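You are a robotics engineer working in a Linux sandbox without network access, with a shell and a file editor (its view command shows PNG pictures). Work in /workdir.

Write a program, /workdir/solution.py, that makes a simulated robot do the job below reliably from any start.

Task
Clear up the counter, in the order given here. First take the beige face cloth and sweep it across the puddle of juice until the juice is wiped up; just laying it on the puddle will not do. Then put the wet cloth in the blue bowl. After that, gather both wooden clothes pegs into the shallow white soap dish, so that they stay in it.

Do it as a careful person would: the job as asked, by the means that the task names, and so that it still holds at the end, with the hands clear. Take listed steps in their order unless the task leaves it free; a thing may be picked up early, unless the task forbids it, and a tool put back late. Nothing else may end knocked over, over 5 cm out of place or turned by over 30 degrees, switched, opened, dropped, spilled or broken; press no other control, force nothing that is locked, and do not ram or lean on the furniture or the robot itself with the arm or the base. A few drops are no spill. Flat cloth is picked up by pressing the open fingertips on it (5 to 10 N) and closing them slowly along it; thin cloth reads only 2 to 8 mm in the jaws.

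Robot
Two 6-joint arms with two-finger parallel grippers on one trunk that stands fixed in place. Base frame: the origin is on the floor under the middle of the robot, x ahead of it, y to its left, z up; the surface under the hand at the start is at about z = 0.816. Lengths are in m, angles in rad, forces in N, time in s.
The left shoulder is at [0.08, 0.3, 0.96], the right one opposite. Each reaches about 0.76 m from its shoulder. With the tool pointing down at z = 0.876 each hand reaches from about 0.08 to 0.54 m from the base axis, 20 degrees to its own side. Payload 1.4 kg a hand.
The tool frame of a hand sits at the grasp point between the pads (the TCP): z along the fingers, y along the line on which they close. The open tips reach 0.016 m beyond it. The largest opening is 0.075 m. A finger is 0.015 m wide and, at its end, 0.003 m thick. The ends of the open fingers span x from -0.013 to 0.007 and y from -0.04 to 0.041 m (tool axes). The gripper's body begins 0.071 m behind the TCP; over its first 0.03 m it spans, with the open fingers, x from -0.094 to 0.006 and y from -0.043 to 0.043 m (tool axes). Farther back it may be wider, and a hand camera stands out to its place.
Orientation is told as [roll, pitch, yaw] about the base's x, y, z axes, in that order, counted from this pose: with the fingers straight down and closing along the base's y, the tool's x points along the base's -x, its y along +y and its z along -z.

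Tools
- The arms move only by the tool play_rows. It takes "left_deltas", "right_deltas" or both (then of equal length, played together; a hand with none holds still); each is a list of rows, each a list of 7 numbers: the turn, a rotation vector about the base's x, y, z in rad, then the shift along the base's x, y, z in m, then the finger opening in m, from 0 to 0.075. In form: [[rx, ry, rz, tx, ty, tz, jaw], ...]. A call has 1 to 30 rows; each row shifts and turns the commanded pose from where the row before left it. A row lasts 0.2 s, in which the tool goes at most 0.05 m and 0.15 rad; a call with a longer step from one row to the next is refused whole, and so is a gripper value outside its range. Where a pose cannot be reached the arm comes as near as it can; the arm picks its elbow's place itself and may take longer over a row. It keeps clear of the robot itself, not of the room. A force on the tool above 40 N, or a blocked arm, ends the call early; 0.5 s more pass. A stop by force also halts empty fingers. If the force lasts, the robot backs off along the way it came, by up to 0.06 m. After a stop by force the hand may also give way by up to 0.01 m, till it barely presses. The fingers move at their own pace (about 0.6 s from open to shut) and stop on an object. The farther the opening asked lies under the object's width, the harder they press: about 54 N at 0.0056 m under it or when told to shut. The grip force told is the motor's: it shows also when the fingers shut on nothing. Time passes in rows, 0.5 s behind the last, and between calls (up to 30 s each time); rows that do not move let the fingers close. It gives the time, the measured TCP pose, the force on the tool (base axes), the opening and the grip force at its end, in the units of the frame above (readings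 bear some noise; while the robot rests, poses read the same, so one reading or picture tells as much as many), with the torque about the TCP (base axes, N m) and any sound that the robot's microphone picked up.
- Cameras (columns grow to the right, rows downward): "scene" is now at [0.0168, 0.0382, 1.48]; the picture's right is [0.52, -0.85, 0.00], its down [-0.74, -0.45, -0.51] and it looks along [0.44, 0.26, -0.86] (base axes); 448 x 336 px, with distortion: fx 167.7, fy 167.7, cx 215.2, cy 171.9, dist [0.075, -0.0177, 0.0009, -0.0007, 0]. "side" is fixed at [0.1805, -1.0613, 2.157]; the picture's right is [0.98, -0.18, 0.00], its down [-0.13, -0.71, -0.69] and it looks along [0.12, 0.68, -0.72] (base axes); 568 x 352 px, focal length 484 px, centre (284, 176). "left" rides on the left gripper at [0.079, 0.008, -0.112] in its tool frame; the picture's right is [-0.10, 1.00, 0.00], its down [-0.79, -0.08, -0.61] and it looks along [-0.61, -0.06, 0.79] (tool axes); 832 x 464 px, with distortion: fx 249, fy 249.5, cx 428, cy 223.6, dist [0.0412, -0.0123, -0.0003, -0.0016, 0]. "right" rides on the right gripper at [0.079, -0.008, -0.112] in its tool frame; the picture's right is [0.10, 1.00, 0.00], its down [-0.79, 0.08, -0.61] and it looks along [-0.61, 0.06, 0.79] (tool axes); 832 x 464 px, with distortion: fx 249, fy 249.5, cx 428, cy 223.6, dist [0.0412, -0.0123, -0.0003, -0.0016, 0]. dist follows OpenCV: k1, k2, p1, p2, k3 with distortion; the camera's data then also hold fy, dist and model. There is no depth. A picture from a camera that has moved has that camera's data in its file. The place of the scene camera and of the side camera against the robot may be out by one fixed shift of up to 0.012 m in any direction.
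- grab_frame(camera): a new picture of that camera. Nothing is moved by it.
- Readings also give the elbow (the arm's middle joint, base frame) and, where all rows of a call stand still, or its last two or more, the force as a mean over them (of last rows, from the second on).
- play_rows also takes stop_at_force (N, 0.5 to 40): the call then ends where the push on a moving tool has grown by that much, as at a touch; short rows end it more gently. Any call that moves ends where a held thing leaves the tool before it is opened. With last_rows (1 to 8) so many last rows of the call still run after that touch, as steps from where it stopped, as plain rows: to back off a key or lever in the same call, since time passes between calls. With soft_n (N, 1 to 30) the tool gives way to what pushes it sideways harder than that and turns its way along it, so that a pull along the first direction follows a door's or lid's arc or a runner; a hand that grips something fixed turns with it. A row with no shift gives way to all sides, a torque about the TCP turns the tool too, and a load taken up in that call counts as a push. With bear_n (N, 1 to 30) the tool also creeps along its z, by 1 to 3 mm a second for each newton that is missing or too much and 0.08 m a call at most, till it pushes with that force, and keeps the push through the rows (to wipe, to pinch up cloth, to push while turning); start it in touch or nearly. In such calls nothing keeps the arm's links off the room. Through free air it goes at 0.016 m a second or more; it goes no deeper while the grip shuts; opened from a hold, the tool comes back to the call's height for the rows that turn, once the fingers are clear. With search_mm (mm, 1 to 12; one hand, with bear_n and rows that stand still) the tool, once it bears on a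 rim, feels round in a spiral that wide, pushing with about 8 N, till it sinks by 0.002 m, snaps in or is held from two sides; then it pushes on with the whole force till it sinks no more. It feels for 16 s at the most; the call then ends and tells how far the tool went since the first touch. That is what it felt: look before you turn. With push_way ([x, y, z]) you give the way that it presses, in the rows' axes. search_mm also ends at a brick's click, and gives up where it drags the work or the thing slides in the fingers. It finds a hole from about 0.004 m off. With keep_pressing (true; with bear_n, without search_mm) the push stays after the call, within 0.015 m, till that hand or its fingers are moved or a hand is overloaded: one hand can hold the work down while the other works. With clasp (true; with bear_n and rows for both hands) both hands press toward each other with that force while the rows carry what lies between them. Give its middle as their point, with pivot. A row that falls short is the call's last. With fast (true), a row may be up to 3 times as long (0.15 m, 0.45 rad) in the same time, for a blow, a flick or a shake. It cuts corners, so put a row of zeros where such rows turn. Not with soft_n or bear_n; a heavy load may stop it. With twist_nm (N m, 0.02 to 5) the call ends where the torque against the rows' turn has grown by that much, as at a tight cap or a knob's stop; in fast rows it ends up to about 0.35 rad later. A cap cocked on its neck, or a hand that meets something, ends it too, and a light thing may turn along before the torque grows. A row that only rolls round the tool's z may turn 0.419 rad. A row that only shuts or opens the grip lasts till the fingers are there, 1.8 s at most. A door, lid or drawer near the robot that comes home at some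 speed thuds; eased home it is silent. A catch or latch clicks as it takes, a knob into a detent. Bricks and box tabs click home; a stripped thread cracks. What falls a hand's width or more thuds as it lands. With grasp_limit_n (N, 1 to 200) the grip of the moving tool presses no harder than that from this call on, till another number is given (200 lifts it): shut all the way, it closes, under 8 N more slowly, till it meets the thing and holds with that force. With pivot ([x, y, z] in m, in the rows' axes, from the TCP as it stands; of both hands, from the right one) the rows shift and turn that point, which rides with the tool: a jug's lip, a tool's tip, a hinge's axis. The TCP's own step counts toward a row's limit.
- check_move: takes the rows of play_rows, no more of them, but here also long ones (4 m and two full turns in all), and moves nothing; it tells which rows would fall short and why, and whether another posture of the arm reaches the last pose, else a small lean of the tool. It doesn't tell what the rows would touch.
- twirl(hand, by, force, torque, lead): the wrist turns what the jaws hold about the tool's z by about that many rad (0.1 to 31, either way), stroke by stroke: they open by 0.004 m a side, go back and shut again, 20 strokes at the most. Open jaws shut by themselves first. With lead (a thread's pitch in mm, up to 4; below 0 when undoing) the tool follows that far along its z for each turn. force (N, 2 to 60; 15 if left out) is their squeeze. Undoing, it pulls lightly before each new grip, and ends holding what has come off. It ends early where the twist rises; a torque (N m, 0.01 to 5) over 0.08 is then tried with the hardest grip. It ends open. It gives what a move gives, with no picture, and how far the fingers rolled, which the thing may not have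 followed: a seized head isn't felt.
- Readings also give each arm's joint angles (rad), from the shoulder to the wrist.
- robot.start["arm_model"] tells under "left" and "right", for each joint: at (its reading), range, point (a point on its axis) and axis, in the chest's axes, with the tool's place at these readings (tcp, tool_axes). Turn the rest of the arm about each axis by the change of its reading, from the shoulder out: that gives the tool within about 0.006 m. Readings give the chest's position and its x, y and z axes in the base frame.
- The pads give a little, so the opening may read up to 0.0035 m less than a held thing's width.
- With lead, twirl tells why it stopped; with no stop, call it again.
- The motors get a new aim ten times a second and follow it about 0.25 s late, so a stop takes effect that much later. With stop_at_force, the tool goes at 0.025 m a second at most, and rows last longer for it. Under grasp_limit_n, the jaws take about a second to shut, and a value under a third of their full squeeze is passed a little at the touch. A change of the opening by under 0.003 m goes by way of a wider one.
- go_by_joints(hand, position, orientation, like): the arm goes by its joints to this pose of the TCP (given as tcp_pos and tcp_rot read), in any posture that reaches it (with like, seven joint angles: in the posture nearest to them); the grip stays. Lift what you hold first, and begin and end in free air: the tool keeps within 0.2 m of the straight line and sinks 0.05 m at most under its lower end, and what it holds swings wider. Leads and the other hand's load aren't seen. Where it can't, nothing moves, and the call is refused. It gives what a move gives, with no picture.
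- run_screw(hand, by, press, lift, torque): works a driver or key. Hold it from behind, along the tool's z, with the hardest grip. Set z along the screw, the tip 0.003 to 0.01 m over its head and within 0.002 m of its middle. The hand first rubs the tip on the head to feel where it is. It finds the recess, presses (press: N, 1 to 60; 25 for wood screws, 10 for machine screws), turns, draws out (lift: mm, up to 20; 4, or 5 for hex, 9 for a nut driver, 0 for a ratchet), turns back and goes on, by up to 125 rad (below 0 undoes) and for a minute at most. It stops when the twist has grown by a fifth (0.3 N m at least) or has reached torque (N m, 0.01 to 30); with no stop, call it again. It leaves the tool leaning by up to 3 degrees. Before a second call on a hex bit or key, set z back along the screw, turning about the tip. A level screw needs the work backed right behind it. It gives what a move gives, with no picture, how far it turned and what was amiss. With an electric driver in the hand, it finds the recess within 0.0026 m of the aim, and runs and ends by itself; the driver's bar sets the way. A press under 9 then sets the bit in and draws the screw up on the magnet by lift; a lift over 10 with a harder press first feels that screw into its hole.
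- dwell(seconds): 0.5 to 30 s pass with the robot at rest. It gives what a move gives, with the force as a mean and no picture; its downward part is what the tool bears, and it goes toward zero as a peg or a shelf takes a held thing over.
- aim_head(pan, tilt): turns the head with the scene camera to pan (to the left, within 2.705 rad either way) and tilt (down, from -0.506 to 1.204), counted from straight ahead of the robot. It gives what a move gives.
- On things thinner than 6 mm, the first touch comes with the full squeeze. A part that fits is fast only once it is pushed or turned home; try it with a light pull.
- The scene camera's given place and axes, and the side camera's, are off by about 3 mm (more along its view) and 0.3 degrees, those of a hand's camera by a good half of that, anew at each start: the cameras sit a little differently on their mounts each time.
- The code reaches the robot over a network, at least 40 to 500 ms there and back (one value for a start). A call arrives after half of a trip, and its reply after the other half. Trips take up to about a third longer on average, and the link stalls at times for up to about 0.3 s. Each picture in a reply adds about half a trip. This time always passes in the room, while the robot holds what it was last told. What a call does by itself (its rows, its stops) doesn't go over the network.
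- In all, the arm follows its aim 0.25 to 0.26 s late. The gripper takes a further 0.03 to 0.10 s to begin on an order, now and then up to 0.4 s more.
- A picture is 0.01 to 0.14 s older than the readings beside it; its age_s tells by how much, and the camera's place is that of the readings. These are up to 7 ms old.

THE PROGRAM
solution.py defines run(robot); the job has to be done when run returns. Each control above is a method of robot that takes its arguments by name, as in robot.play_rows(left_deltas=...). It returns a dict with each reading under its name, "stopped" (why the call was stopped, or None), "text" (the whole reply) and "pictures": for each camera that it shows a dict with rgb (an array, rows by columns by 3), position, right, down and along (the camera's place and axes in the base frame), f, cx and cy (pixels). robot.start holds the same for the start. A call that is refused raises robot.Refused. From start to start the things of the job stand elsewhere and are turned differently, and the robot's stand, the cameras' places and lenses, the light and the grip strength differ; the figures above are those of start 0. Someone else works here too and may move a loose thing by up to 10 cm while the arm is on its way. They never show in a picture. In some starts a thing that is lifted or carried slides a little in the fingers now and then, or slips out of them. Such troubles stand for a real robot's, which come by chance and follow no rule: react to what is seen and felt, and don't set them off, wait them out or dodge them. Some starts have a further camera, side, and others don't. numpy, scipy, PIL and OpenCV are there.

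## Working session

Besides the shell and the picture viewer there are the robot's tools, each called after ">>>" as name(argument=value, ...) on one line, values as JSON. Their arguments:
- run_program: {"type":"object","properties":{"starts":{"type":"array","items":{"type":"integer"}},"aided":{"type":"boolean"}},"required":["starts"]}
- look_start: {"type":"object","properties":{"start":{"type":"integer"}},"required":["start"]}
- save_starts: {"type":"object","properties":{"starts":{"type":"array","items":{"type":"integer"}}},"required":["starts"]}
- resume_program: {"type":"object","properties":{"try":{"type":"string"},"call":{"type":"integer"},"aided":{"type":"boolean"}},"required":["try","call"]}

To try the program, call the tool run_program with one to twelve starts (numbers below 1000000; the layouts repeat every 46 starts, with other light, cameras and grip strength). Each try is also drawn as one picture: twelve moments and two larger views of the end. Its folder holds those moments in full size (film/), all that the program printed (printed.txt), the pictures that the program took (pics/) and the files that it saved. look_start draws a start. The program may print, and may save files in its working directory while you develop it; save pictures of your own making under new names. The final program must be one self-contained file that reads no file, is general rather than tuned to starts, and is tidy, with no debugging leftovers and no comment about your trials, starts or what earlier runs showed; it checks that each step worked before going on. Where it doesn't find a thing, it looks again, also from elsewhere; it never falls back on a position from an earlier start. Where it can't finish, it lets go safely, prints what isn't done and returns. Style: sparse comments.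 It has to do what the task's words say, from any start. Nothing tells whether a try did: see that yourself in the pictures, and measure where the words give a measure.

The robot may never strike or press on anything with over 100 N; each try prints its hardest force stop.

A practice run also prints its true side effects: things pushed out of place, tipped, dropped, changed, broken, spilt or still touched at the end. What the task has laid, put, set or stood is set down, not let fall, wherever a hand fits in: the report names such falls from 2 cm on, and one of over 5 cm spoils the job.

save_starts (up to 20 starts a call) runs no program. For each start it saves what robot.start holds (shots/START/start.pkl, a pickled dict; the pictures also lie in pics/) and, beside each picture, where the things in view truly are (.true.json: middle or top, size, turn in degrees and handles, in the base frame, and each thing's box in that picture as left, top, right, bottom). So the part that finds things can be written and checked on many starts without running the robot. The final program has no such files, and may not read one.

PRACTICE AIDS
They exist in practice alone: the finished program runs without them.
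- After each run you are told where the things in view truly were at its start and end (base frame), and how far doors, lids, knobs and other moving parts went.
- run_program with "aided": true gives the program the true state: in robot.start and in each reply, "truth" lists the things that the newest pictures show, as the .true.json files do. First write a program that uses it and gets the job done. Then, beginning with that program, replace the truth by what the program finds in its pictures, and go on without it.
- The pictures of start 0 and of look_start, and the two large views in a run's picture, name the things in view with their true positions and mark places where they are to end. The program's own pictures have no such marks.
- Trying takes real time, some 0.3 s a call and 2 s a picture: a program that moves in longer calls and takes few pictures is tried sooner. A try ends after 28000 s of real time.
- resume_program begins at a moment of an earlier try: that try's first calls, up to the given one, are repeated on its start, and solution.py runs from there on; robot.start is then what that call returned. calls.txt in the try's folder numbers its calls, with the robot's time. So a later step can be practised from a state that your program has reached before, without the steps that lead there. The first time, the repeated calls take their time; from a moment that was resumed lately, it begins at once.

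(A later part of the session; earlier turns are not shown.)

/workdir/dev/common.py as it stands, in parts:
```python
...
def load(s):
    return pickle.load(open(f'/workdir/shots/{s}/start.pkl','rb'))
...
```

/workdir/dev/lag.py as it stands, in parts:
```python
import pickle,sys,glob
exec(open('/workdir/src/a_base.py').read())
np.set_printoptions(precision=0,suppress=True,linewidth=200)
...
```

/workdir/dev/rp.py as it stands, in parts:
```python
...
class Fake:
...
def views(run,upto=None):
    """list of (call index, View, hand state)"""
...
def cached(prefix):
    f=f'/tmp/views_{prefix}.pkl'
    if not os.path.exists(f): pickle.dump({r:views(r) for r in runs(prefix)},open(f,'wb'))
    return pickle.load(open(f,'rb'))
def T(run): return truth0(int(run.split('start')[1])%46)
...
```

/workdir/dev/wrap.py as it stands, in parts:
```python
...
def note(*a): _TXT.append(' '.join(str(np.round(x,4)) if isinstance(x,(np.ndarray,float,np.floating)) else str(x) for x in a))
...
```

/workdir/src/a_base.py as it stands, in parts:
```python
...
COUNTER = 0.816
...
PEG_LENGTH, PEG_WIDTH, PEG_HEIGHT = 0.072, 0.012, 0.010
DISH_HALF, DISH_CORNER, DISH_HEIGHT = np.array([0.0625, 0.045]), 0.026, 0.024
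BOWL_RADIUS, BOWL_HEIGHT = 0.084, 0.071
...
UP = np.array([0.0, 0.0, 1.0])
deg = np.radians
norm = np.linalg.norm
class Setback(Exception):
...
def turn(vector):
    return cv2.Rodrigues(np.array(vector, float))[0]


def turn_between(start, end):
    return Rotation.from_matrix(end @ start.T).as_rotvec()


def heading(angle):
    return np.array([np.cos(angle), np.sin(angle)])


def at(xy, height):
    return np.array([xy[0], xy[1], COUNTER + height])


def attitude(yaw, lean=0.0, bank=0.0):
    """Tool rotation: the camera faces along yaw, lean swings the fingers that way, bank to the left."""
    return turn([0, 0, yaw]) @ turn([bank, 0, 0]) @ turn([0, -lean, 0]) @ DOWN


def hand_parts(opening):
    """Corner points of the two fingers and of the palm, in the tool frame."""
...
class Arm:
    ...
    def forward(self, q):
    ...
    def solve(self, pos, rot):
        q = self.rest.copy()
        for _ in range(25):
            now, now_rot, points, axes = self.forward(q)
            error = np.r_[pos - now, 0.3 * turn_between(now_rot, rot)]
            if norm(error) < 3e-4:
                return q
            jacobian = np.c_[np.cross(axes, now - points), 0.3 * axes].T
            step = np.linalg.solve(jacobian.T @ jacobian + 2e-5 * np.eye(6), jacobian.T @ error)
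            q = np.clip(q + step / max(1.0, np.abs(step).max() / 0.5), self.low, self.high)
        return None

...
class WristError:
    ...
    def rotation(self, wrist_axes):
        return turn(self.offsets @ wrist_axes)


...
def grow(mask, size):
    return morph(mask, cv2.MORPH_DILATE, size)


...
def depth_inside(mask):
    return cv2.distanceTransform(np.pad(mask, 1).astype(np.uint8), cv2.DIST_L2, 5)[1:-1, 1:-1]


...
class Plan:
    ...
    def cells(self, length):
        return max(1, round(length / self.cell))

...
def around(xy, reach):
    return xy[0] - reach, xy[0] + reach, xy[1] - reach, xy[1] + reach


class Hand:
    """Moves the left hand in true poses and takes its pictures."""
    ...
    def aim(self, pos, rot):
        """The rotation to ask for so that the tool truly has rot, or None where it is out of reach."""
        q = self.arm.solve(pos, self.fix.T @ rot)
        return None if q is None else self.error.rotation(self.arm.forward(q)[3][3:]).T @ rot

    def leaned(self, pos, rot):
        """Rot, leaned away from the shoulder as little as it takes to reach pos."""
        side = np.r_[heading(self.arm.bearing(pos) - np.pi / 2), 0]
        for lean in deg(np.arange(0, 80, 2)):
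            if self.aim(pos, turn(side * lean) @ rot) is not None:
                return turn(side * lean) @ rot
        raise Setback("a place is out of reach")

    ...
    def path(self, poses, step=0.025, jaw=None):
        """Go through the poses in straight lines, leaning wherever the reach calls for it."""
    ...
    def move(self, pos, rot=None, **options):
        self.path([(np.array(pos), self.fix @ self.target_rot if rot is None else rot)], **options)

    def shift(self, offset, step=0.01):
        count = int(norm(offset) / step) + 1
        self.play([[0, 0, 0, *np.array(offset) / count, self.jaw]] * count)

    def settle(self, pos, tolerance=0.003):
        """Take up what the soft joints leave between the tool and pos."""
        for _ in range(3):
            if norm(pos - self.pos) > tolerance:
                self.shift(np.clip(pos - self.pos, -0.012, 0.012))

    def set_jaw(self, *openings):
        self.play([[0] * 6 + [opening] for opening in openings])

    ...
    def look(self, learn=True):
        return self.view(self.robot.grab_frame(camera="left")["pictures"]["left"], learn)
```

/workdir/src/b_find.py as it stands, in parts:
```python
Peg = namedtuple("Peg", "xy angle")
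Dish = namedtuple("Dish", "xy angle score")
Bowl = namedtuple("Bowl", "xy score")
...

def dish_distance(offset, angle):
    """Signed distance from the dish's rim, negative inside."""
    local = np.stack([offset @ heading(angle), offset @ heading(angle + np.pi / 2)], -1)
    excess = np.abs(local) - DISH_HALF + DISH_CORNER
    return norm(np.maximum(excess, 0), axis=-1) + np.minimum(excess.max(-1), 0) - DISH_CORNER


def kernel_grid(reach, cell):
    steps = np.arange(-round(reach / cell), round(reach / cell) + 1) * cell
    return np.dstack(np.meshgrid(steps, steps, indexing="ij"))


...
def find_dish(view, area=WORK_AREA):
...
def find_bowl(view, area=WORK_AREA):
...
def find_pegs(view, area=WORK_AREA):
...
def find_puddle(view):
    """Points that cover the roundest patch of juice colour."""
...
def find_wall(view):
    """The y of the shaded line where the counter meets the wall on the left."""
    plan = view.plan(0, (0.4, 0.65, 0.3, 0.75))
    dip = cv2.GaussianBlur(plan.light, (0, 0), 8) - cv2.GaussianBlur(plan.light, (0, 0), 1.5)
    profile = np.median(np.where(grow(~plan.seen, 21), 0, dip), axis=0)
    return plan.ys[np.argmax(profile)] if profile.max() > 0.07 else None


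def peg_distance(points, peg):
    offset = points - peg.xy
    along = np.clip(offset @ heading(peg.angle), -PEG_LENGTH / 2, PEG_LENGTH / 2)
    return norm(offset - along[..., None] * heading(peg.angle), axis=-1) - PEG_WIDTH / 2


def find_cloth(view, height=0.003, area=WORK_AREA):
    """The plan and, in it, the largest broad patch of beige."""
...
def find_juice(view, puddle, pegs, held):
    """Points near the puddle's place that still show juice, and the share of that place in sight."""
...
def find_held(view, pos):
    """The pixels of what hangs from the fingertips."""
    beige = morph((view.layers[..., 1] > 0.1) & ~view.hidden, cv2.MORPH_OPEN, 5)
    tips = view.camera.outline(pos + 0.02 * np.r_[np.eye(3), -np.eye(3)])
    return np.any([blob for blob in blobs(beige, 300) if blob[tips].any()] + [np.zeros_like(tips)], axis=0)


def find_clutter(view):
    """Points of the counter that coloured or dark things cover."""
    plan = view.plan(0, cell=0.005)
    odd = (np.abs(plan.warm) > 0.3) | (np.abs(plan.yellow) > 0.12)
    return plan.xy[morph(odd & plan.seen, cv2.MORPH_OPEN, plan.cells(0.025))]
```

View /workdir/dev/a.png

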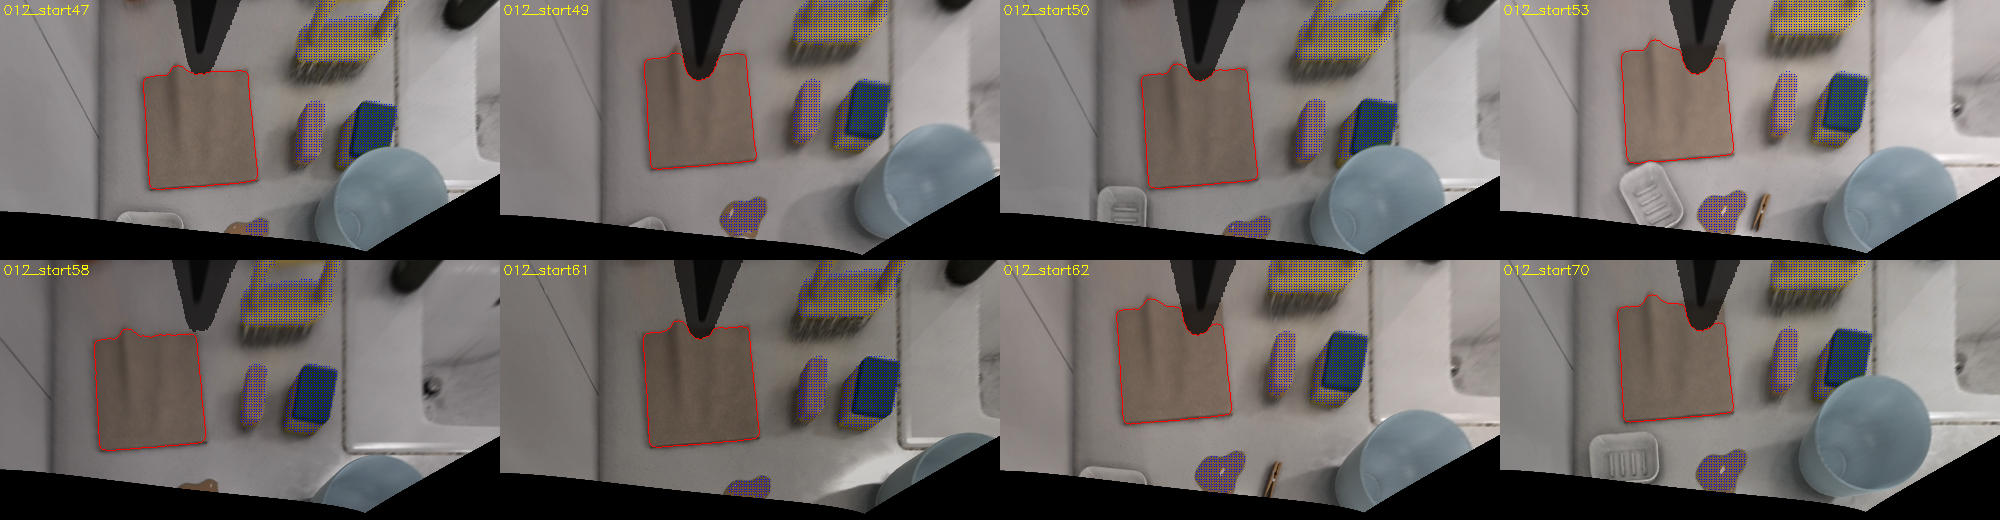

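```bash
cd /workdir && python3 - <<'E'
s=open('src/a_base.py').read()
s=s.replace('''        q = self.rest.copy()
        for _ in range(25):
            now, now_rot, points, axes = self.forward(q)
            error = np.r_[pos - now, 0.3 * turn_between(now_rot, rot)]
            if norm(error) < 3e-4:
                return q
''','''        q, last = self.rest.copy(), np.inf
        for count in range(25):
            now, now_rot, points, axes = self.forward(q)
            error = np.r_[pos - now, 0.3 * turn_between(now_rot, rot)]
            if norm(error) < 3e-4:
                return q
            if count > 5 and norm(error) > 0.95 * last:
                break
            last = norm(error)
''')
s=s.replace('''        for lean in deg(np.arange(0, 80, 2)):
            if self.aim(pos, turn(side * lean) @ rot) is not None:
                return turn(side * lean) @ rot
        raise''','''        for coarse in range(0, 97, 8):
            if self.reaches(pos, turn(side * deg(coarse)) @ rot):
                options = (turn(side * deg(fine)) @ rot for fine in range(max(coarse - 6, 0), coarse + 1, 2))
                return next(option for option in options if self.reaches(pos, option))
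        raise''')
s=s.replace('''    def leaned(self''','''    def reaches(self, pos, rot):
        return self.aim(pos, rot) is not None

    def leaned(self''')
open('src/a_base.py','w').write(s)
E
cat > src/c_plan.py <<'E'


def lattice(*spans):
    return np.array(list(product(*(np.linspace(low, high, int((high - low) / 0.016) + 2) for low, high in spans))))


BODY = np.r_[lattice((-0.094, 0.006), (-0.044, 0.044), (-0.101, -0.071)),
             lattice((0.06, 0.097), (-0.012, 0.028), (-0.135, -0.097)),
             lattice((-0.085, 0.0), (-0.045, 0.045), (-0.2, -0.17))]
PAD = np.array([-0.003, 0.0, 0.012])


def finger_points(opening):
    corners = np.stack(hand_parts(opening)[:2]).reshape(2, 3, 4, 3)
    steps = np.linspace(0, 1, 5)[:, None, None, None, None]
    return (corners[:, :-1] * (1 - steps) + corners[:, 1:] * steps).reshape(-1, 3)


def tips_at(xy, height, rot, opening=0.0):
    """Where the TCP is when the pads are over xy and the lowest fingertip is at that height."""
    return at(xy - (rot @ PAD)[:2], height - (finger_points(opening) @ rot[2]).min())


class Room:
    """What is known of the counter."""

    def __init__(self):
        self.wall = self.dish = self.bowl = self.puddle = None
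        self.pegs = []
        self.clutter = np.zeros((0, 2))

    def in_dish(self, peg):
        ends = peg.xy + np.outer([-0.5, 0.5], PEG_LENGTH * heading(peg.angle))
        return dish_distance(ends, self.dish.angle, self.dish.xy).max() < -0.001

    def clearance(self, pos, rot, opening, dish=True, pegs=()):
        body = pos + BODY @ rot.T
        points = np.r_[body, pos + finger_points(opening) @ rot.T]
        flat, height = points[:, :2], points[:, 2] - COUNTER
        gaps = [self.wall - flat[:, 1], body[:, 2] - COUNTER,
                np.maximum(norm(flat - self.bowl.xy, axis=1) - BOWL_RADIUS, height - BOWL_HEIGHT - 0.01)]
        gaps += [np.maximum(peg_distance(flat, peg) + 0.004, height - PEG_HEIGHT) for peg in pegs]
        if dish:
            gaps.append(np.maximum(dish_distance(flat, self.dish.angle, self.dish.xy), height - DISH_HEIGHT))
        return min(gap.min() for gap in gaps)


def plan_pinch(hand, room, cloth):
    """A place for the fingertips a little inside the middle of the cloth's near edge, and the tool's rotation."""
    plan, mask = cloth
    points = plan.xy[mask]
    middle = (points.min(0) + points.max(0)) / 2
    depth = depth_inside(mask | ~plan.seen & grow(mask, plan.cells(0.06))) * plan.cell
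    flat = len(points) * plan.cell ** 2 > 0.028
    spots = plan.xy[mask & (depth >= min(0.03, depth[mask].max() - 0.004))][::3]
    wish = middle - [0.085 * flat, 0]
    for spot in spots[np.argsort(norm(spots - wish, axis=1))][::4][:80]:
        for lean, twist in product((30, 36, 40, 20, 10) if flat else (10, 20, 30, 38), (0, -20, 20)):
            rot = attitude(hand.arm.bearing(spot) + deg(twist), deg(lean))
            pos = tips_at(spot, 0.003, rot)
            if room.clearance(pos, rot, 0.06) > 0.008 and hand.reaches(pos + 0.015 * UP, rot):
                return spot, rot
    raise Setback("the cloth is out of reach")


def plan_stroke(hand, room, juice):
    """Start, end and tool rotation of a stroke over the juice that keeps the trailing cloth off other things."""
    trail = lattice((0, 1), (-0.065, 0.065))[::3]
    clutter = cKDTree(np.r_[room.clutter, [[9, 9]]])
    options = []
    for yaw, slant in product(deg(np.arange(-40, 71, 10)), (0, -0.012, 0.012)):
        back, side = heading(yaw), heading(yaw + np.pi / 2)
        line = side * (np.mean(np.percentile(juice @ side, [3, 97])) + slant)
        start = line + back * ((juice @ back).max() + 0.02)
        end = line + back * ((juice @ back).min() - 0.03)
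        swept = end + trail[:, :1] * (start + 0.12 * back - end) + trail[:, 1:] * side
        cost = 3 * np.mean(dish_distance(swept, room.dish.angle, room.dish.xy) < 0)
        cost += 3 * np.mean(norm(swept - room.bowl.xy, axis=1) < BOWL_RADIUS)
        cost += 3 * np.mean(swept[:, 1] > room.wall) + 2 * np.mean(clutter.query(swept)[0] < 0.008)
        for peg in room.pegs:
            cost += 3 * np.mean(peg_distance(swept, peg) < 0.006)
            cost += 6 * max(0, 0.015 - peg_distance(np.linspace(start, end, 20), peg).min())
        options.append((cost + 0.04 * abs(yaw) + 3 * abs(slant), yaw, start, end))
    for _, yaw, start, end in sorted(options, key=lambda option: option[0]):
        for lean, bank in product((28, 36, 18), (0, -12, 12)):
            rot = attitude(yaw, deg(lean), deg(bank))
            places = [tips_at(xy, 0.004, rot) for xy in np.linspace(start, end, 5)]
            if all(room.clearance(pos, rot, 0.005) > 0.008 and hand.reaches(pos, rot) for pos in places):
                return start, end, rot
    raise Setback("no stroke over the juice is in reach")


def plan_drop(hand, room, hold, others_to_come):
    """Cost, place and tool rotation for laying a peg in the dish; hold is the grip's rotation at no yaw."""
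    dish = room.dish
    lying = [peg for peg in room.pegs if room.in_dish(peg)]
    offsets = kernel_grid(0.024, 0.004).reshape(-1, 2)
    spots = dish.xy + offsets
    outline = np.r_[BODY, finger_points(0.024)] - PAD
    options = []
    for yaw in hand.arm.bearing(dish.xy) + deg(np.arange(-108, 109, 6)):
        spine = spots[:, None] + np.outer(np.linspace(-0.5, 0.5, 7), PEG_LENGTH * heading(yaw))
        inset = -dish_distance(spine, dish.angle, dish.xy).max(1)
        if lying:
            gap = np.min([peg_distance(spine, peg).min(1) for peg in lying], axis=0) - PEG_WIDTH / 2
        else:
            gap = np.abs(offsets @ heading(yaw + np.pi / 2)) + (0.004 if others_to_come else 1)
        cost = 3000 * np.maximum(0.022 - inset, 0) + 2500 * np.maximum(0.016 - gap, 0) + 200 * norm(offsets, axis=1)
        for lean, bank in product((0, -7, 7, 14), (0, -8, 8, -16, 16, -24, 24)):
            rot = turn(yaw * UP) @ turn([deg(bank), 0, 0]) @ turn([0, -deg(lean), 0]) @ hold
            free = (spots[:, 1] + (outline @ rot[1]).max() < room.wall - 0.012) & (inset > 0.005)
            if free.any():
                best = np.argmin(np.where(free, cost, np.inf))
                options.append((cost[best] + 1.5 * abs(lean) + 0.6 * abs(bank), spots[best], rot))
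    for cost, spot, rot in sorted(options, key=lambda option: option[0]):
        pos = tips_at(spot, 0.01, rot)
        if room.clearance(pos, rot, 0.024, dish=False) > 0.008 and hand.reaches(pos + 0.03 * UP, rot):
            return cost, spot, rot
    return None


def plan_grip(hand, room, peg):
    """Yaw, rotation at no yaw and opening for taking the peg so that it can then be laid in the dish."""
    others = [other for other in room.pegs if norm(other.xy - peg.xy) > 0.008]
    bearing = hand.arm.bearing(peg.xy)
    on_dish = dish_distance(peg.xy, room.dish.angle, room.dish.xy) < 0.012
    options = []
    for flip, twist, lean, bank, opening in product((0, 180), (0, -12, 12, -24, 24), (0, 10, 20, 30, -10),
                                                    (0, -8, 8, -16, 16, -24, 24), (0.04, 0.026)):
        swing = (peg.angle + deg(flip + twist) - bearing + np.pi) % (2 * np.pi) - np.pi
        cost = 1.2 * abs(twist) + 0.3 * abs(lean) + 1.2 * abs(bank) + 3 * abs(swing) + 1000 * (0.04 - opening)
        if abs(swing) < deg(112):
            options.append((cost, bearing + swing, lean, bank, opening))
    drops, best = {}, (np.inf, None)
    for cost, yaw, lean, bank, opening in sorted(options):
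        if cost >= best[0]:
            break
        hold = attitude(0, deg(lean), deg(bank))
        rot = turn(yaw * UP) @ hold
        pos = tips_at(peg.xy, 0, rot, opening)
        if room.clearance(pos, rot, opening, not on_dish, others) > 0.006 and hand.reaches(pos + 0.03 * UP, rot):
            if (lean, bank) not in drops:
                drops[lean, bank] = plan_drop(hand, room, hold, True)
            if drops[lean, bank] and cost + drops[lean, bank][0] < best[0]:
                best = cost + drops[lean, bank][0], (yaw, hold, opening)
    if best[1] is None:
        raise Setback("a peg can't be gripped where it lies")
    return best[1]
E
python3 - <<'E'
s=open('/workdir/src/b_find.py').read()
s=s.replace('''def dish_distance(offset, angle):
    """Signed distance from the dish's rim, negative inside."""
''','''def dish_distance(points, angle, middle=0):
    """Signed distance from the dish's rim, negative inside."""
    offset = points - middle
''')
open('/workdir/src/b_find.py','w').write(s)
E
cd dev && cat > t3.py <<'E'
from rp import *
from common import load
import time
V=cached('012');pud0=find_puddle(V['012_start47'][1])-[.715,.278]
def ang(rot):
    z=rot[:,2];x=-rot[:,0];yaw=np.arctan2(x[1],x[0]);h=turn(-yaw*UP)@z
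    return '%4d/%3d/%3d'%(np.degrees(yaw),np.degrees(np.arctan2(h[0],-h[2])),np.degrees(np.arctan2(h[1],-h[2])))
for s in range(int(sys.argv[1]),int(sys.argv[2])):
    r=Fake();r.start=load(s);h=Hand(r);t=truth0(s);room=Room();c=np.array(t['face cloth'][0]['centre'][:2])
    room.wall=c[1]+.2;d=t['soap dish'][0];room.dish=Dish(np.array(d['centre'][:2]),deg(d['yaw']),1);room.bowl=Bowl(np.array(t['small plastic bowl'][0]['centre'][:2]),1)
    room.pegs=[Peg(np.array(p['centre'][:2]),deg(p['yaw'])) for p in t['clothes peg']]
    room.clutter=lattice((-.085,.015),(-.22,-.18))+c
    t0=time.time();out=[s]
    try:
        a,b,rot=plan_stroke(h,room,pud0+c);out+=['S',ang(rot)]
        for k in range(2):
            yaw,hold,op=plan_grip(h,room,room.pegs[k]);out+=['G',ang(turn(yaw*UP)@hold),'tw%3d'%((np.degrees(yaw-room.pegs[k].angle)+90)%180-90),op]
            cost,spot,rot=plan_drop(h,room,hold,k==0);x=rot@hold.T@[1,0,0];a=np.arctan2(x[1],x[0])
            out+=['D%3d'%cost,ang(rot),'phi%3d'%((np.degrees(a-room.dish.angle)+90)%180-90)];room.pegs[k]=Peg(spot,a)
    except Setback as e: out.append(e)
    print(*out,'%.1fs'%(time.time()-t0))
E
python3 t3.py 0 23 > /tmp/o1 & python3 t3.py 23 46 > /tmp/o2; wait; cat /tmp/o1 /tmp/o2
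```

```text
0 S   20/ 28/  0 G   22/ 10/  0 tw  0 0.04 D  2   90/ 10/  0 phi 11 G  -11/ 20/  0 tw  0 0.04 D  3   90/ 20/  0 phi 11 2.3s
1 S    0/ 28/  0 G   23/ 20/  0 tw  0 0.04 D  2   87/ 20/  0 phi  0 G   45/  0/  0 tw  0 0.04 D  3   87/  0/  0 phi  0 1.1s
2 S    0/ 28/  0 G   62/  9/  0 tw  0 0.04 D  2  -34/  9/  0 phi -1 G  -44/  9/  0 tw  0 0.04 D  8  -35/  9/  8 phi -1 2.8s
3 S    0/ 28/  0 G   64/-10/  0 tw  0 0.04 D  3  -47/-10/  0 phi 17 G  -63/ 29/  0 tw  0 0.04 D 18  114/ 29/  0 phi  0 3.5s
4 S    0/ 28/  0 G  -54/ 29/  0 tw  0 0.04 D  2    2/ 29/  0 phi  4 G  -81/ 10/  0 tw  0 0.04 D 12    0/  9/ 16 phi  4 3.3s
5 S   29/ 28/  0 G   31/  0/  0 tw  0 0.04 D  2   -2/  0/  0 phi-11 G    4/  0/  0 tw  0 0.04 D  3   -2/  0/  0 phi-11 1.3s
6 S    0/ 28/  0 G  -91/  0/  0 tw  0 0.04 D  2   92/  0/  0 phi-19 G  -93/  0/  0 tw  0 0.04 D 12   92/  0/  0 phi-19 2.1s
7 S    0/ 28/  0 G  -92/ 20/  0 tw  0 0.04 D  2   14/ 20/  0 phi-13 G  -17/ 19/  0 tw  0 0.04 D  6   20/ 20/  0 phi -7 3.1s
8 S    0/ 28/  0 G   27/  0/  0 tw  0 0.04 D  2  -89/  0/  0 phi -7 G  -76/  0/  0 tw  0 0.04 D  3  -89/  0/  0 phi -7 1.4s
9 S   10/ 27/  0 G   54/ 10/  0 tw  0 0.04 D  2   88/  9/  0 phi  2 G    8/ 10/  0 tw  0 0.04 D  3   88/  9/  0 phi  2 1.6s
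10 S    0/ 28/  0 G   40/  0/  0 tw  0 0.04 D  2  -34/  0/  0 phi -8 G  -89/ 10/  0 tw  0 0.04 D  4  -28/ 10/  0 phi -2 1.0s
11 S    0/ 28/  0 G   56/ 20/  0 tw  0 0.04 D  2   89/ 20/  0 phi  5 G    3/ 29/  0 tw  0 0.04 D  3   89/ 29/  0 phi  5 2.4s
12 S    0/ 28/  0 G   20/ 29/  0 tw  0 0.04 D  2   88/ 29/  0 phi 15 G  -52/ 29/  0 tw  0 0.04 D  8   88/ 29/  0 phi 15 2.9s
13 S    0/ 28/  0 G  -53/ 10/  0 tw  0 0.04 D  2   92/ 10/  0 phi  4 G   40/-10/  0 tw  0 0.04 D  3  -87/-10/  0 phi  4 1.7s
14 S   10/ 27/  0 G  -93/  0/  0 tw  0 0.04 D  2    1/  0/  0 phi -1 G   16/  0/  0 tw  0 0.04 D  3    1/  0/  0 phi -1 1.4s
15 S    0/ 28/  0 G  -76/  0/  0 tw  0 0.04 D  5   11/  0/  0 phi-22 G    9/  0/  0 tw  0 0.04 D 25   11/  0/ 16 phi-22 5.6s
16 S    0/ 28/  0 G   81/ 10/  0 tw  0 0.04 D  2   89/ 10/  0 phi  5 G  -19/ 10/  0 tw  0 0.04 D  3   89/ 10/  0 phi  5 1.5s
17 S    0/ 28/  0 G  -71/  0/  0 tw  0 0.04 D  4   51/  0/  0 phi 18 G  -22/  9/  0 tw  0 0.04 D 13   51/ 10/  0 phi 18 2.8s
18 S    0/ 28/  0 G   34/  0/  0 tw  0 0.04 D  2  -74/  0/  0 phi-11 G  -80/  0/  0 tw  0 0.04 D  4  105/  0/  0 phi-11 1.4s
19 S   20/ 28/  0 G   65/  0/  0 tw  0 0.04 D  2  -31/  0/  0 phi-11 G   58/  9/  0 tw  0 0.04 D  4  -31/ 10/  0 phi-11 1.8s
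20 S    0/ 28/  0 G   21/ 10/  0 tw  0 0.04 D  3   93/ 10/  0 phi-13 G   36/ 20/  0 tw  0 0.04 D  5   93/ 20/  0 phi-13 2.6s
21 S   40/ 28/  0 G  -77/  0/  0 tw  0 0.04 D  2   88/  0/  0 phi 15 G   77/  0/  0 tw  0 0.04 D  9   88/  0/  0 phi 15 1.9s
22 S   20/ 28/  0 G  -60/ 10/  0 tw  0 0.04 D  2   92/ 10/  0 phi -5 G  -18/  0/  0 tw  0 0.04 D  3  -87/  0/  0 phi -5 1.4s
23 S    0/ 28/  0 G    9/  0/  0 tw  0 0.04 D  2   -1/  0/  0 phi-12 G   37/  0/  0 tw  0 0.04 D  5   -1/  0/  0 phi-12 1.1s
24 S   40/ 28/  0 G  -82/  0/  0 tw  0 0.04 D  2  -88/  0/  0 phi -2 G  -78/  0/  0 tw  0 0.04 D  9  -88/  0/  8 phi -2 2.4s
25 S   20/ 28/  0 G  -37/  0/  0 tw  0 0.04 D  2   -1/  0/  0 phi 17 G    1/  0/  0 tw  0 0.04 D 12   -1/  0/  0 phi 17 2.2s
26 S    0/ 28/  0 G  -75/  0/  0 tw  0 0.04 D  2    1/  0/  0 phi -4 G  -70/  0/  0 tw  0 0.04 D  3    1/  0/  0 phi -4 1.2s
27 S   53/ 17/-13 G  -26/  0/  0 tw  0 0.04 D  2  -89/  0/  0 phi -3 G  -78/  0/  0 tw  0 0.04 D  3  -89/  0/  0 phi -3 1.6s
28 S    0/ 28/  0 G   58/ 10/  0 tw  0 0.04 D  2    1/ 10/  0 phi  0 G  -94/ 20/  0 tw  0 0.04 D  3    1/ 20/  0 phi  0 2.8s
29 S    0/ 28/  0 G  -93/  0/  0 tw  0 0.04 D  2  -32/  0/  0 phi  6 G  -94/  0/  0 tw  0 0.04 D  3  -32/  0/  0 phi  6 1.3s
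30 S   56/ 27/-15 G    9/  0/  0 tw  0 0.04 D  2  -88/  0/  0 phi  4 G  -79/ 10/  0 tw  0 0.04 D  3  -88/ 10/  0 phi  4 1.1s
31 S    0/ 28/  0 G   94/-10/  0 tw  0 0.04 D  2  121/ -9/  0 phi 15 G  -15/  9/-16 tw  0 0.04 D  7  124/  9/-16 phi 15 3.1s
32 S   20/ 28/  0 G -100/  0/  0 tw  0 0.04 D  2   22/  0/  0 phi-14 G   27/  0/  0 tw  0 0.04 D  6   22/  0/  0 phi-14 1.4s
33 S    0/ 28/  0 G  -61/  0/  0 tw  0 0.04 D  2    0/  0/  0 phi -2 G   72/ 19/ -9 tw  0 0.04 D  3    2/ 19/ -9 phi -2 1.5s
34 S    0/ 28/  0 G   11/  0/  0 tw  0 0.04 D  2  -89/  0/  0 phi  4 G   -9/  0/ 15 tw  0 0.04 D  3  -89/  0/ 16 phi  4 1.7s
35 S   29/ 28/  0 G   72/ 20/  0 tw  0 0.04 D  2   30/ 20/  0 phi-12 G -111/ 30/  0 tw  0 0.04 D 10   25/ 29/ 10 phi-12 8.5s
36 S    0/ 28/  0 G    6/  0/  0 tw  0 0.04 D  2  -20/  0/  0 phi 10 G   66/  0/  0 tw  0 0.04 D 12  -20/  0/ 16 phi 10 2.5s
37 S    0/ 28/  0 G  -13/  0/  0 tw  0 0.04 D  4   33/  0/  0 phi-20 G  -72/ 29/  0 tw  0 0.04 D 12   33/ 29/  0 phi-20 4.6s
38 S   10/ 27/  0 G  -45/ 29/  0 tw  0 0.04 D  2   87/ 29/  0 phi  0 G   43/ 29/  0 tw  0 0.04 D  3   87/ 29/  0 phi  0 3.2s
39 S   20/ 28/  0 G  -92/  0/  0 tw  0 0.04 D  2  -34/  0/  0 phi  3 G    6/  0/  0 tw  0 0.04 D  3  -34/  0/  0 phi  3 1.5s
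40 S   10/ 27/  0 G   -3/  9/  0 tw  0 0.04 D  2   24/ 10/  0 phi-15 G  -24/ 20/  0 tw  0 0.04 D 12   21/ 19/  9 phi-15 4.2s
41 S    0/ 28/  0 G   18/  0/  0 tw  0 0.04 D  2  -91/  0/  0 phi  4 G  -23/ 10/  0 tw  0 0.04 D  3  -91/ 10/  0 phi  4 1.0s
42 S   10/ 27/  0 G  -77/  0/  0 tw  0 0.04 D  2  -31/  0/  0 phi -7 G   30/  0/  0 tw  0 0.04 D  4  -25/  0/  0 phi -1 1.0s
43 S    0/ 28/  0 G   -2/ 19/  0 tw  0 0.04 D  2   87/ 20/  0 phi  0 G   82/ 20/  0 tw  0 0.04 D  3   87/ 20/  0 phi  0 2.1s
44 S    0/ 28/  0 G  -49/ 20/  0 tw  0 0.04 D  2  -18/ 20/  0 phi 11 G  -83/  0/  0 tw  0 0.04 D  8  -18/  0/  8 phi 11 1.5s
45 S   10/ 27/  0 G  -40/  0/  0 tw  0 0.04 D  2  -36/  0/  0 phi -8 G  -16/  0/  0 tw  0 0.04 D  3  -36/  0/  0 phi -8 1.0s
```

```bash
cd /workdir && cat > src/d_job.py <<'E'


LOOKOUTS = [((0.32, 0.22, 1.04), 0, 12), ((0.39, 0.20, 1.08), 0, 20), ((0.49, 0.30, 1.03), 0, 30),
            ((0.38, 0.02, 1.04), -15, 20), ((0.33, 0.33, 1.04), 0, 14), ((0.42, 0.14, 1.02), 25, 25)]
CLOTH_HANG = 0.23


class Job:
    def __init__(self, robot):
        self.hand, self.room = Hand(robot), Room()
        self.cloth, self.views = None, []
        self.hand.view(robot.start["pictures"]["left"])

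    def travel(self, pos, rot, height=0.14, jaw=None, step=0.03):
        """Up, across and down; wide turns are made clear of the wall and by way of straight ahead."""
        hand = self.hand
        here, here_rot = hand.target, hand.fix @ hand.target_rot
        start, end = (np.r_[point[:2], max(point[2], COUNTER + height)] for point in (here, pos))
        poses = [(start, here_rot)]
        if norm(turn_between(here_rot, rot)) > deg(35):
            limit = [np.inf, (self.room.wall or np.inf) - 0.15, np.inf]
            first, last = np.minimum(start, limit), np.minimum(end, limit)
            poses.append((first, here_rot))
            if norm(turn_between(here_rot, rot)) > deg(100) or here_rot[1, 0] * rot[1, 0] < -0.5:
                poses.append(((first + last) / 2, attitude(hand.arm.bearing((first + last) / 2), deg(10))))
            poses.append((last, rot))
        hand.path(poses + [(end, rot), (pos, rot)], step, jaw)

    def look_from(self, lookout):
        place, yaw, lean = lookout
        self.travel(np.array(place), attitude(deg(yaw), deg(lean)), jaw=0)
        view = self.hand.look()
        self.hand.cast = self.hand.cast or view.cast
        return view

    def survey(self, enough, least=2):
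        """Look the counter over from one place after another until enough() says so."""
        room, self.views = self.room, []
        room.pegs, self.cloth, dishes, bowls = [], None, [], []
        for lookout in LOOKOUTS:
            view = self.look_from(lookout)
            self.views.append(view)
            dishes += filter(None, [find_dish(view)])
            bowls += filter(None, [find_bowl(view)])
            room.dish = max(dishes, key=lambda dish: dish.score, default=room.dish)
            room.bowl = max(bowls, key=lambda bowl: bowl.score, default=room.bowl)
            room.wall = room.wall or find_wall(view)
            room.pegs += [peg for peg in find_pegs(view) if peg.xy[0] < 0.67
                          and all(norm(peg.xy - known.xy) > 0.012 for known in room.pegs)]
            if room.puddle is None:
                room.puddle = find_puddle(view)
            cloths = filter(None, [self.cloth, find_cloth(view)])
            self.cloth = max(cloths, key=lambda cloth: cloth.mask.sum(), default=None)
            if len(self.views) >= least and dishes and bowls and room.wall and enough():
                return
        if not (room.dish and room.bowl and room.wall):
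            raise Setback("the dish, the bowl or the wall is not in sight")

    def holds_cloth(self):
        return self.hand.jaw == 0 and self.hand.opening > 0.0012

    def pinch_cloth(self):
        hand, room = self.hand, self.room
        spot, rot = plan_pinch(hand, room, self.cloth)
        for _ in range(4):
            self.travel(tips_at(spot - 0.03 * heading(hand.arm.bearing(spot)), 0.075, rot), rot, jaw=0.06)
            view = hand.look()
            cloth = find_cloth(view)
            if cloth is None:
                raise Setback("the cloth is not where it was")
            depth = depth_inside(cloth.mask | ~cloth.plan.seen) * cloth.plan.cell
            inside = depth.flat[np.argmin(norm(cloth.plan.xy - spot, axis=2))]
            note('inside', inside)
            if inside > 0.015:
                break
            spot, rot = plan_pinch(hand, room, cloth)
        hand.move(tips_at(spot, 0.018, rot), rot, step=0.015)
        hand.settle(tips_at(spot, 0.018, rot), 0.005)
        hand.shift(-0.028 * UP, 0.006)
        hand.set_jaw(*np.linspace(0.052, 0, 8), 0)
        if not self.holds_cloth():
            raise Setback("the fingers shut without the cloth")
        hand.shift(0.03 * UP)
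        hand.move(at(spot - 0.04 * heading(hand.arm.bearing(spot)), CLOTH_HANG + 0.02), rot, step=0.015)

    def carry_cloth(self, poses, step=0.02):
        self.hand.path(poses, step)
        if not self.holds_cloth():
            raise Setback("the cloth slipped out of the fingers")

    def sweep(self, juice):
        hand = self.hand
        start, end, rot = plan_stroke(hand, self.room, juice)
        back = (start - end) / norm(start - end)
        side = np.array([-back[1], back[0]])
        self.carry_cloth([(at(start, CLOTH_HANG + 0.02), rot)])
        self.carry_cloth([(tips_at(start + 0.01 * back, 0.06, rot), rot), (tips_at(start, 0.012, rot), rot)], 0.015)
        count = int(norm(start - end) / 0.02) + 1
        line = np.linspace(start, end, count + 1)
        line[1:-1] += np.outer(ZIG * (-1) ** np.arange(count - 1), side)
        self.carry_cloth([(tips_at(xy, 0.005, rot), rot) for xy in line], 0.008)
        PIC('left','side')
        self.carry_cloth([(tips_at(end + 0.01 * back, 0.08, rot), rot), (at(end + 0.05 * back, CLOTH_HANG + 0.03), rot)], 0.015)

    def juice_left(self):
        """Hold the cloth aside and look at the puddle's place."""
        hand, room = self.hand, self.room
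        middle = room.puddle.mean(0)
        aside = np.minimum(middle + [-0.06, 0.16], [np.inf, room.wall - 0.12])
        self.carry_cloth([(at(aside, CLOTH_HANG + 0.04), attitude(0, deg(20)))])
        view = hand.look()
        held = find_held(view, hand.pos)
        for peg in find_pegs(view, around(middle, 0.2)):
            room.pegs = [peg] + [known for known in room.pegs if norm(known.xy - peg.xy) > 0.04]
        juice, share = find_juice(view, room.puddle, room.pegs, held)
        note('juice', len(juice), share)
        return juice

    def wipe(self):
        juice = self.room.puddle
        for _ in range(4):
            self.sweep(juice)
            juice = self.juice_left()
            if len(juice) < 8:
                return

    def stow_cloth(self):
        hand, room = self.hand, self.room
        yaw = hand.arm.bearing(room.bowl.xy)
        rot = attitude(yaw, deg(20))
        over = room.bowl.xy - 0.03 * heading(yaw)
        self.carry_cloth([(at(hand.target, CLOTH_HANG + 0.06), rot), (at(over, CLOTH_HANG + BOWL_HEIGHT), rot)])
        PIC('left','side','scene')
        self.carry_cloth([(at(over, 0.22), rot)], 0.012)
        PIC('left','side','scene')
        self.carry_cloth([(at(over, 0.14), rot)], 0.012)
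        PIC('left','side')
        self.carry_cloth([(at(over, 0.065), rot)], 0.012)
        hand.set_jaw(0.03, 0.03)
        hand.move(at(over, 0.17), rot, step=0.015)

    def pick_peg(self, peg):
        hand, room = self.hand, self.room
        for _ in range(4):
            yaw, hold, opening = plan_grip(hand, room, peg)
            rot = turn(yaw * UP) @ hold
            self.travel(tips_at(peg.xy, 0.045, rot, opening), rot, 0.12, opening)
            found = find_pegs(hand.look(), around(peg.xy, 0.16))
            others = [other for other in room.pegs if other is not peg]
            found = [seen for seen in found if all(norm(seen.xy - other.xy) > 0.012 for other in others)]
            if not found:
                raise Setback("a peg is not where it was")
            before, peg = peg, min(found, key=lambda seen: norm(seen.xy - peg.xy))
            room.pegs = others + [peg]
            if norm(peg.xy - before.xy) < 0.012 and abs(np.sin(peg.angle - before.angle)) < 0.15:
                break
        hand.move(tips_at(peg.xy, 0.016, rot, opening), rot, step=0.012)
        hand.settle(tips_at(peg.xy, 0.016, rot, opening))
        hand.shift((tips_at(peg.xy, -0.007, rot, PEG_WIDTH)[2] - hand.pos[2]) * UP, 0.006)
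        note('contact', hand.pos - tips_at(peg.xy, 0, hand.rot, opening))
        PIC('left')
        hand.set_jaw(0.02, 0, 0)
        if not self.holds_peg():
            raise Setback("the fingers shut without the peg")
        room.pegs = others
        hand.shift(0.05 * UP)
        return hold

    def holds_peg(self):
        return 0.005 < self.hand.opening < 0.022

    def lay_peg(self, hold, others_to_come):
        hand, room = self.hand, self.room
        for _ in range(4):
            plan = plan_drop(hand, room, hold, others_to_come)
            if plan is None:
                raise Setback("the dish is out of reach")
            _, spot, rot = plan
            self.travel(tips_at(spot, 0.045, rot), rot, 0.062, step=0.02)
            if not self.holds_peg():
                raise Setback("a peg slipped out of the fingers")
            before, dish = room.dish, find_dish(hand.look(), around(spot, 0.22))
            note('dish', dish, before)
            if dish is None:
                break
            room.dish = dish
            if norm(dish.xy - before.xy) < 0.01:
                spot = spot + dish.xy - before.xy
                break
        hand.move(tips_at(spot, 0.03, rot), rot, step=0.012)
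        hand.settle(tips_at(spot, 0.03, rot))
        hand.shift(-0.022 * UP, 0.005)
        note('lay', hand.pos - tips_at(spot, 0, hand.rot))
        hand.set_jaw(0.022, 0.022)
        hand.shift(0.05 * UP)
        PIC('left')
        room.pegs.append(Peg(spot, np.arctan2(*(rot @ hold.T)[1::-1, 0])))


def run(robot):
    global PIC, ZIG
    PIC = lambda *c: [robot.grab_frame(camera=x) for x in c]
    ZIG = 0.02 * (int(robot.start['left_tcp_pos'][0] * 1e4) % 2)
    note('ZIG', ZIG)
    job = Job(robot)
    room = job.room
    robot.aim_head(pan=0, tilt=.95)
    job.survey(lambda: len(room.pegs) > 1 and room.puddle is not None and job.cloth, 3)
    clutter = find_clutter(job.views[2])
    room.clutter = clutter[cKDTree(room.puddle).query(clutter)[0] > 0.015]
    try:
        job.pinch_cloth()
        job.wipe()
        job.stow_cloth()
    except Setback as trouble:
        print(trouble)
    job.survey(lambda: len(room.pegs) > 1)
    for peg in list(room.pegs):
        try:
            hold = job.pick_peg(min(room.pegs, key=lambda p: norm(p.xy - peg.xy)))
            job.lay_peg(hold, True)
        except Setback as trouble:
            print(trouble)
    job.survey(lambda: True)
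E
cat > mk.sh <<'E'
cd /workdir
cat src/a_base.py src/b_find.py src/c_plan.py src/d_job.py > solution.py
[ "$1" = final ] || cat dev/wrap.py >> solution.py
python3 -m py_compile solution.py && wc -l solution.py
E
sh mk.sh
```

```text
897 solution.py
```

>>> run_program(starts=[49,50,53,58], aided=true)

```text
start 49: the program ran to its end; ended at 160 s after 69 calls; force stops 0; side effects: clothes peg is still touched; picture: runs/013_start49/film.png
truly, at the start (base frame, m): face cloth middle [0.765, 0.278, 0.82]; small plastic bowl middle [0.564, -0.082, 0.852], turned -84.0 degrees; clothes peg middle [0.411, 0.193, 0.821], turned -115.0 degrees; soap dish middle [0.481, 0.396, 0.828], turned 115.0 degrees; clothes peg middle [0.43, -0.006, 0.821], turned 116.0 degrees; top towel drawer middle [0.593, 0.194, 0.657], slid to 0.0 (shut 0.0, open 0.4); nail brush middle [0.73, 0.08, 0.833], turned -5.0 degrees; sponge middle [0.73, -0.03, 0.832]; left cupboard door middle [0.409, -0.291, 0.443], turned to 0.0 degrees (shut 0.0, open 95.0)
truly, at the end (base frame, m): face cloth middle [0.547, -0.09, 0.852]; small plastic bowl middle [0.564, -0.082, 0.852], turned -84.0 degrees; clothes peg middle [0.472, 0.388, 0.83], turned 134.0 degrees; soap dish middle [0.481, 0.396, 0.828], turned 115.0 degrees; clothes peg middle [0.396, 0.199, 1.069], turned 180.0 degrees; sponge middle [0.73, -0.03, 0.832]; nail brush middle [0.73, 0.08, 0.833], turned -5.0 degrees; left cupboard door middle [0.409, -0.291, 0.443], turned to 0.0 degrees (shut 0.0, open 95.0)
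truly, parts that move: top towel drawer slides from 0 (shut) to 400 (open) mm: 0 at the start, 0 to 0 on the way, 0 at the end; left cupboard door turns from 0 (shut) to 95 (open) degrees: 0 at the start, 0 to 0 on the way, 0 at the end; shower gel bottle flip lid turns from 0 (shut) to 150 (open) degrees: -0 at the start, -0 to -0 on the way, -0 at the end; second towel drawer slides from 0 (shut) to 400 (open) mm: 0 at the start, 0 to 0 on the way, 0 at the end; conditioner bottle flip lid turns from 0 (shut) to 150 (open) degrees: -0 at the start, -0 to -0 on the way, -0 at the end; cream cleaner flip lid turns from 0 (shut) to 150 (open) degrees: -0 at the start, -0 to -0 on the way, -0 at the end
a place is out of reach

start 50: the program ran to its end; ended at 265 s after 103 calls; force stops 0; side effects: none; picture: runs/013_start50/film.png
truly, at the start (base frame, m): face cloth middle [0.715, 0.278, 0.82]; small plastic bowl middle [0.519, 0.01, 0.852], turned 179.0 degrees; clothes peg middle [0.42, 0.303, 0.821], turned 99.0 degrees; soap dish middle [0.524, 0.421, 0.828], turned 178.0 degrees; clothes peg middle [0.39, -0.021, 0.821], turned -55.0 degrees; top towel drawer middle [0.543, 0.194, 0.657], slid to 0.0 (shut 0.0, open 0.4); nail brush middle [0.68, 0.08, 0.833], turned -5.0 degrees; sponge middle [0.68, -0.03, 0.832]; left cupboard door middle [0.359, -0.291, 0.443], turned to 0.0 degrees (shut 0.0, open 95.0)
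truly, at the end (base frame, m): face cloth middle [0.52, 0.029, 0.85]; small plastic bowl middle [0.519, 0.01, 0.852], turned 179.0 degrees; clothes peg middle [0.52, 0.414, 0.83], turned 3.0 degrees; soap dish middle [0.524, 0.422, 0.828], turned 178.0 degrees; clothes peg middle [0.517, 0.446, 0.83], turned 6.0 degrees; sponge middle [0.68, -0.03, 0.832]; nail brush middle [0.68, 0.08, 0.833], turned -5.0 degrees; top towel drawer middle [0.543, 0.194, 0.657], slid to 0.0 (shut 0.0, open 0.4); left cupboard door middle [0.359, -0.291, 0.443], turned to 0.0 degrees (shut 0.0, open 95.0)
truly, parts that move: top towel drawer slides from 0 (shut) to 400 (open) mm: 0 at the start, 0 to 0 on the way, 0 at the end; left cupboard door turns from 0 (shut) to 95 (open) degrees: 0 at the start, 0 to 0 on the way, 0 at the end; shower gel bottle flip lid turns from 0 (shut) to 150 (open) degrees: -0 at the start, -0 to -0 on the way, -0 at the end; conditioner bottle flip lid turns from 0 (shut) to 150 (open) degrees: -0 at the start, -0 to -0 on the way, -0 at the end; cream cleaner flip lid turns from 0 (shut) to 150 (open) degrees: -0 at the start, -0 to -0 on the way, -0 at the end; second towel drawer slides from 0 (shut) to 400 (open) mm: 0 at the start, 0 to 0 on the way, 0 at the end
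a peg can't be gripped where it lies

start 53: the program ran to its end; ended at 92 s after 47 calls; force stops 0; side effects: none; picture: runs/013_start53/film.png
truly, at the start (base frame, m): face cloth middle [0.765, 0.328, 0.82]; small plastic bowl middle [0.519, -0.015, 0.852], turned -67.0 degrees; clothes peg middle [0.457, 0.227, 0.821], turned 88.0 degrees; soap dish middle [0.563, 0.373, 0.828], turned -152.0 degrees; clothes peg middle [0.548, 0.16, 0.821], turned -18.0 degrees; top towel drawer middle [0.593, 0.244, 0.657], slid to 0.0 (shut 0.0, open 0.4); nail brush middle [0.73, 0.13, 0.833], turned -5.0 degrees; sponge middle [0.73, 0.02, 0.832]; left cupboard door middle [0.409, -0.241, 0.443], turned to 0.0 degrees (shut 0.0, open 95.0)
truly, at the end (base frame, m): face cloth middle [0.765, 0.328, 0.82]; small plastic bowl middle [0.519, -0.015, 0.852], turned -67.0 degrees; clothes peg middle [0.559, 0.387, 0.83], turned -166.0 degrees; soap dish middle [0.563, 0.373, 0.828], turned -152.0 degrees; clothes peg middle [0.567, 0.356, 0.83], turned 19.0 degrees; nail brush middle [0.73, 0.13, 0.833], turned -5.0 degrees; left cupboard door middle [0.409, -0.241, 0.443], turned to 0.0 degrees (shut 0.0, open 95.0)
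truly, parts that move: top towel drawer slides from 0 (shut) to 400 (open) mm: 0 at the start, 0 to 0 on the way, 0 at the end; left cupboard door turns from 0 (shut) to 95 (open) degrees: 0 at the start, 0 to 0 on the way, 0 at the end; second towel drawer slides from 0 (shut) to 400 (open) mm: 0 at the start, 0 to 0 on the way, 0 at the end
the cloth is out of reach

start 58: the program crashed; ended at 129 s after 58 calls; force stops 0; side effects: none; picture: runs/013_start58/film.png
truly, at the start (base frame, m): face cloth middle [0.715, 0.378, 0.82]; small plastic bowl middle [0.452, 0.013, 0.852], turned -71.0 degrees; clothes peg middle [0.379, 0.379, 0.821], turned 21.0 degrees; soap dish middle [0.455, 0.513, 0.828], turned 73.0 degrees; clothes peg middle [0.452, 0.168, 0.821], turned -53.0 degrees; top towel drawer middle [0.543, 0.294, 0.657], slid to 0.0 (shut 0.0, open 0.4); nail brush middle [0.68, 0.18, 0.833], turned -5.0 degrees; sponge middle [0.68, 0.07, 0.832]
truly, at the end (base frame, m): face cloth middle [0.452, 0.225, 0.834]; small plastic bowl middle [0.452, 0.013, 0.852], turned -71.0 degrees; clothes peg middle [0.379, 0.379, 0.821], turned 21.0 degrees; soap dish middle [0.455, 0.513, 0.828], turned 73.0 degrees; clothes peg middle [0.452, 0.168, 0.821], turned -53.0 degrees
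truly, parts that move: top towel drawer slides from 0 (shut) to 400 (open) mm: 0 at the start, 0 to 0 on the way, 0 at the end; shower gel bottle flip lid turns from 0 (shut) to 150 (open) degrees: -0 at the start, -0 to -0 on the way, -0 at the end; conditioner bottle flip lid turns from 0 (shut) to 150 (open) degrees: -0 at the start, -0 to -0 on the way, -0 at the end; cream cleaner flip lid turns from 0 (shut) to 150 (open) degrees: -0 at the start, -0 to -0 on the way, -0 at the end; second towel drawer slides from 0 (shut) to 400 (open) mm: 0 at the start, 0 to 0 on the way, 0 at the end
Traceback (most recent call last):
  File "solution.py", line 895, in run
    try: _run(_Rec(robot))
         ~~~~^^^^^^^^^^^^^
  File "solution.py", line 865, in run
    job.survey(lambda: len(room.pegs) > 1)
    ~~~~~~~~~~^^^^^^^^^^^^^^^^^^^^^^^^^^^^
  File "solution.py", line 689, in survey
    view = self.look_from(lookout)
  File "solution.py", line 679, in look_from
    self.travel(np.array(place), attitude(deg(yaw), deg(lean)), jaw=0)
    ~~~~~~~~~~~^^^^^^^^^^^^^^^^^^^^^^^^^^^^^^^^^^^^^^^^^^^^^^^^^^^^^^^
  File "solution.py", line 675, in travel
    hand.path(poses + [(end, rot), (pos, rot)], step, jaw)
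    ~~~~~~~~~^^^^^^^^^^^^^^^^^^^^^^^^^^^^^^^^^^^^^^^^^^^^^
  File "solution.py", line 328, in path
    self.play(rows)
    ~~~~~~~~~^^^^^^
  File "solution.py", line 309, in play
    raise Setback(f"a move was cut short ({self.reading['stopped']})")
<run_path>.Setback: a move was cut short (stopped in row 4 (left hand): the arm was blocked; the commanded pose is now the measured one)
```

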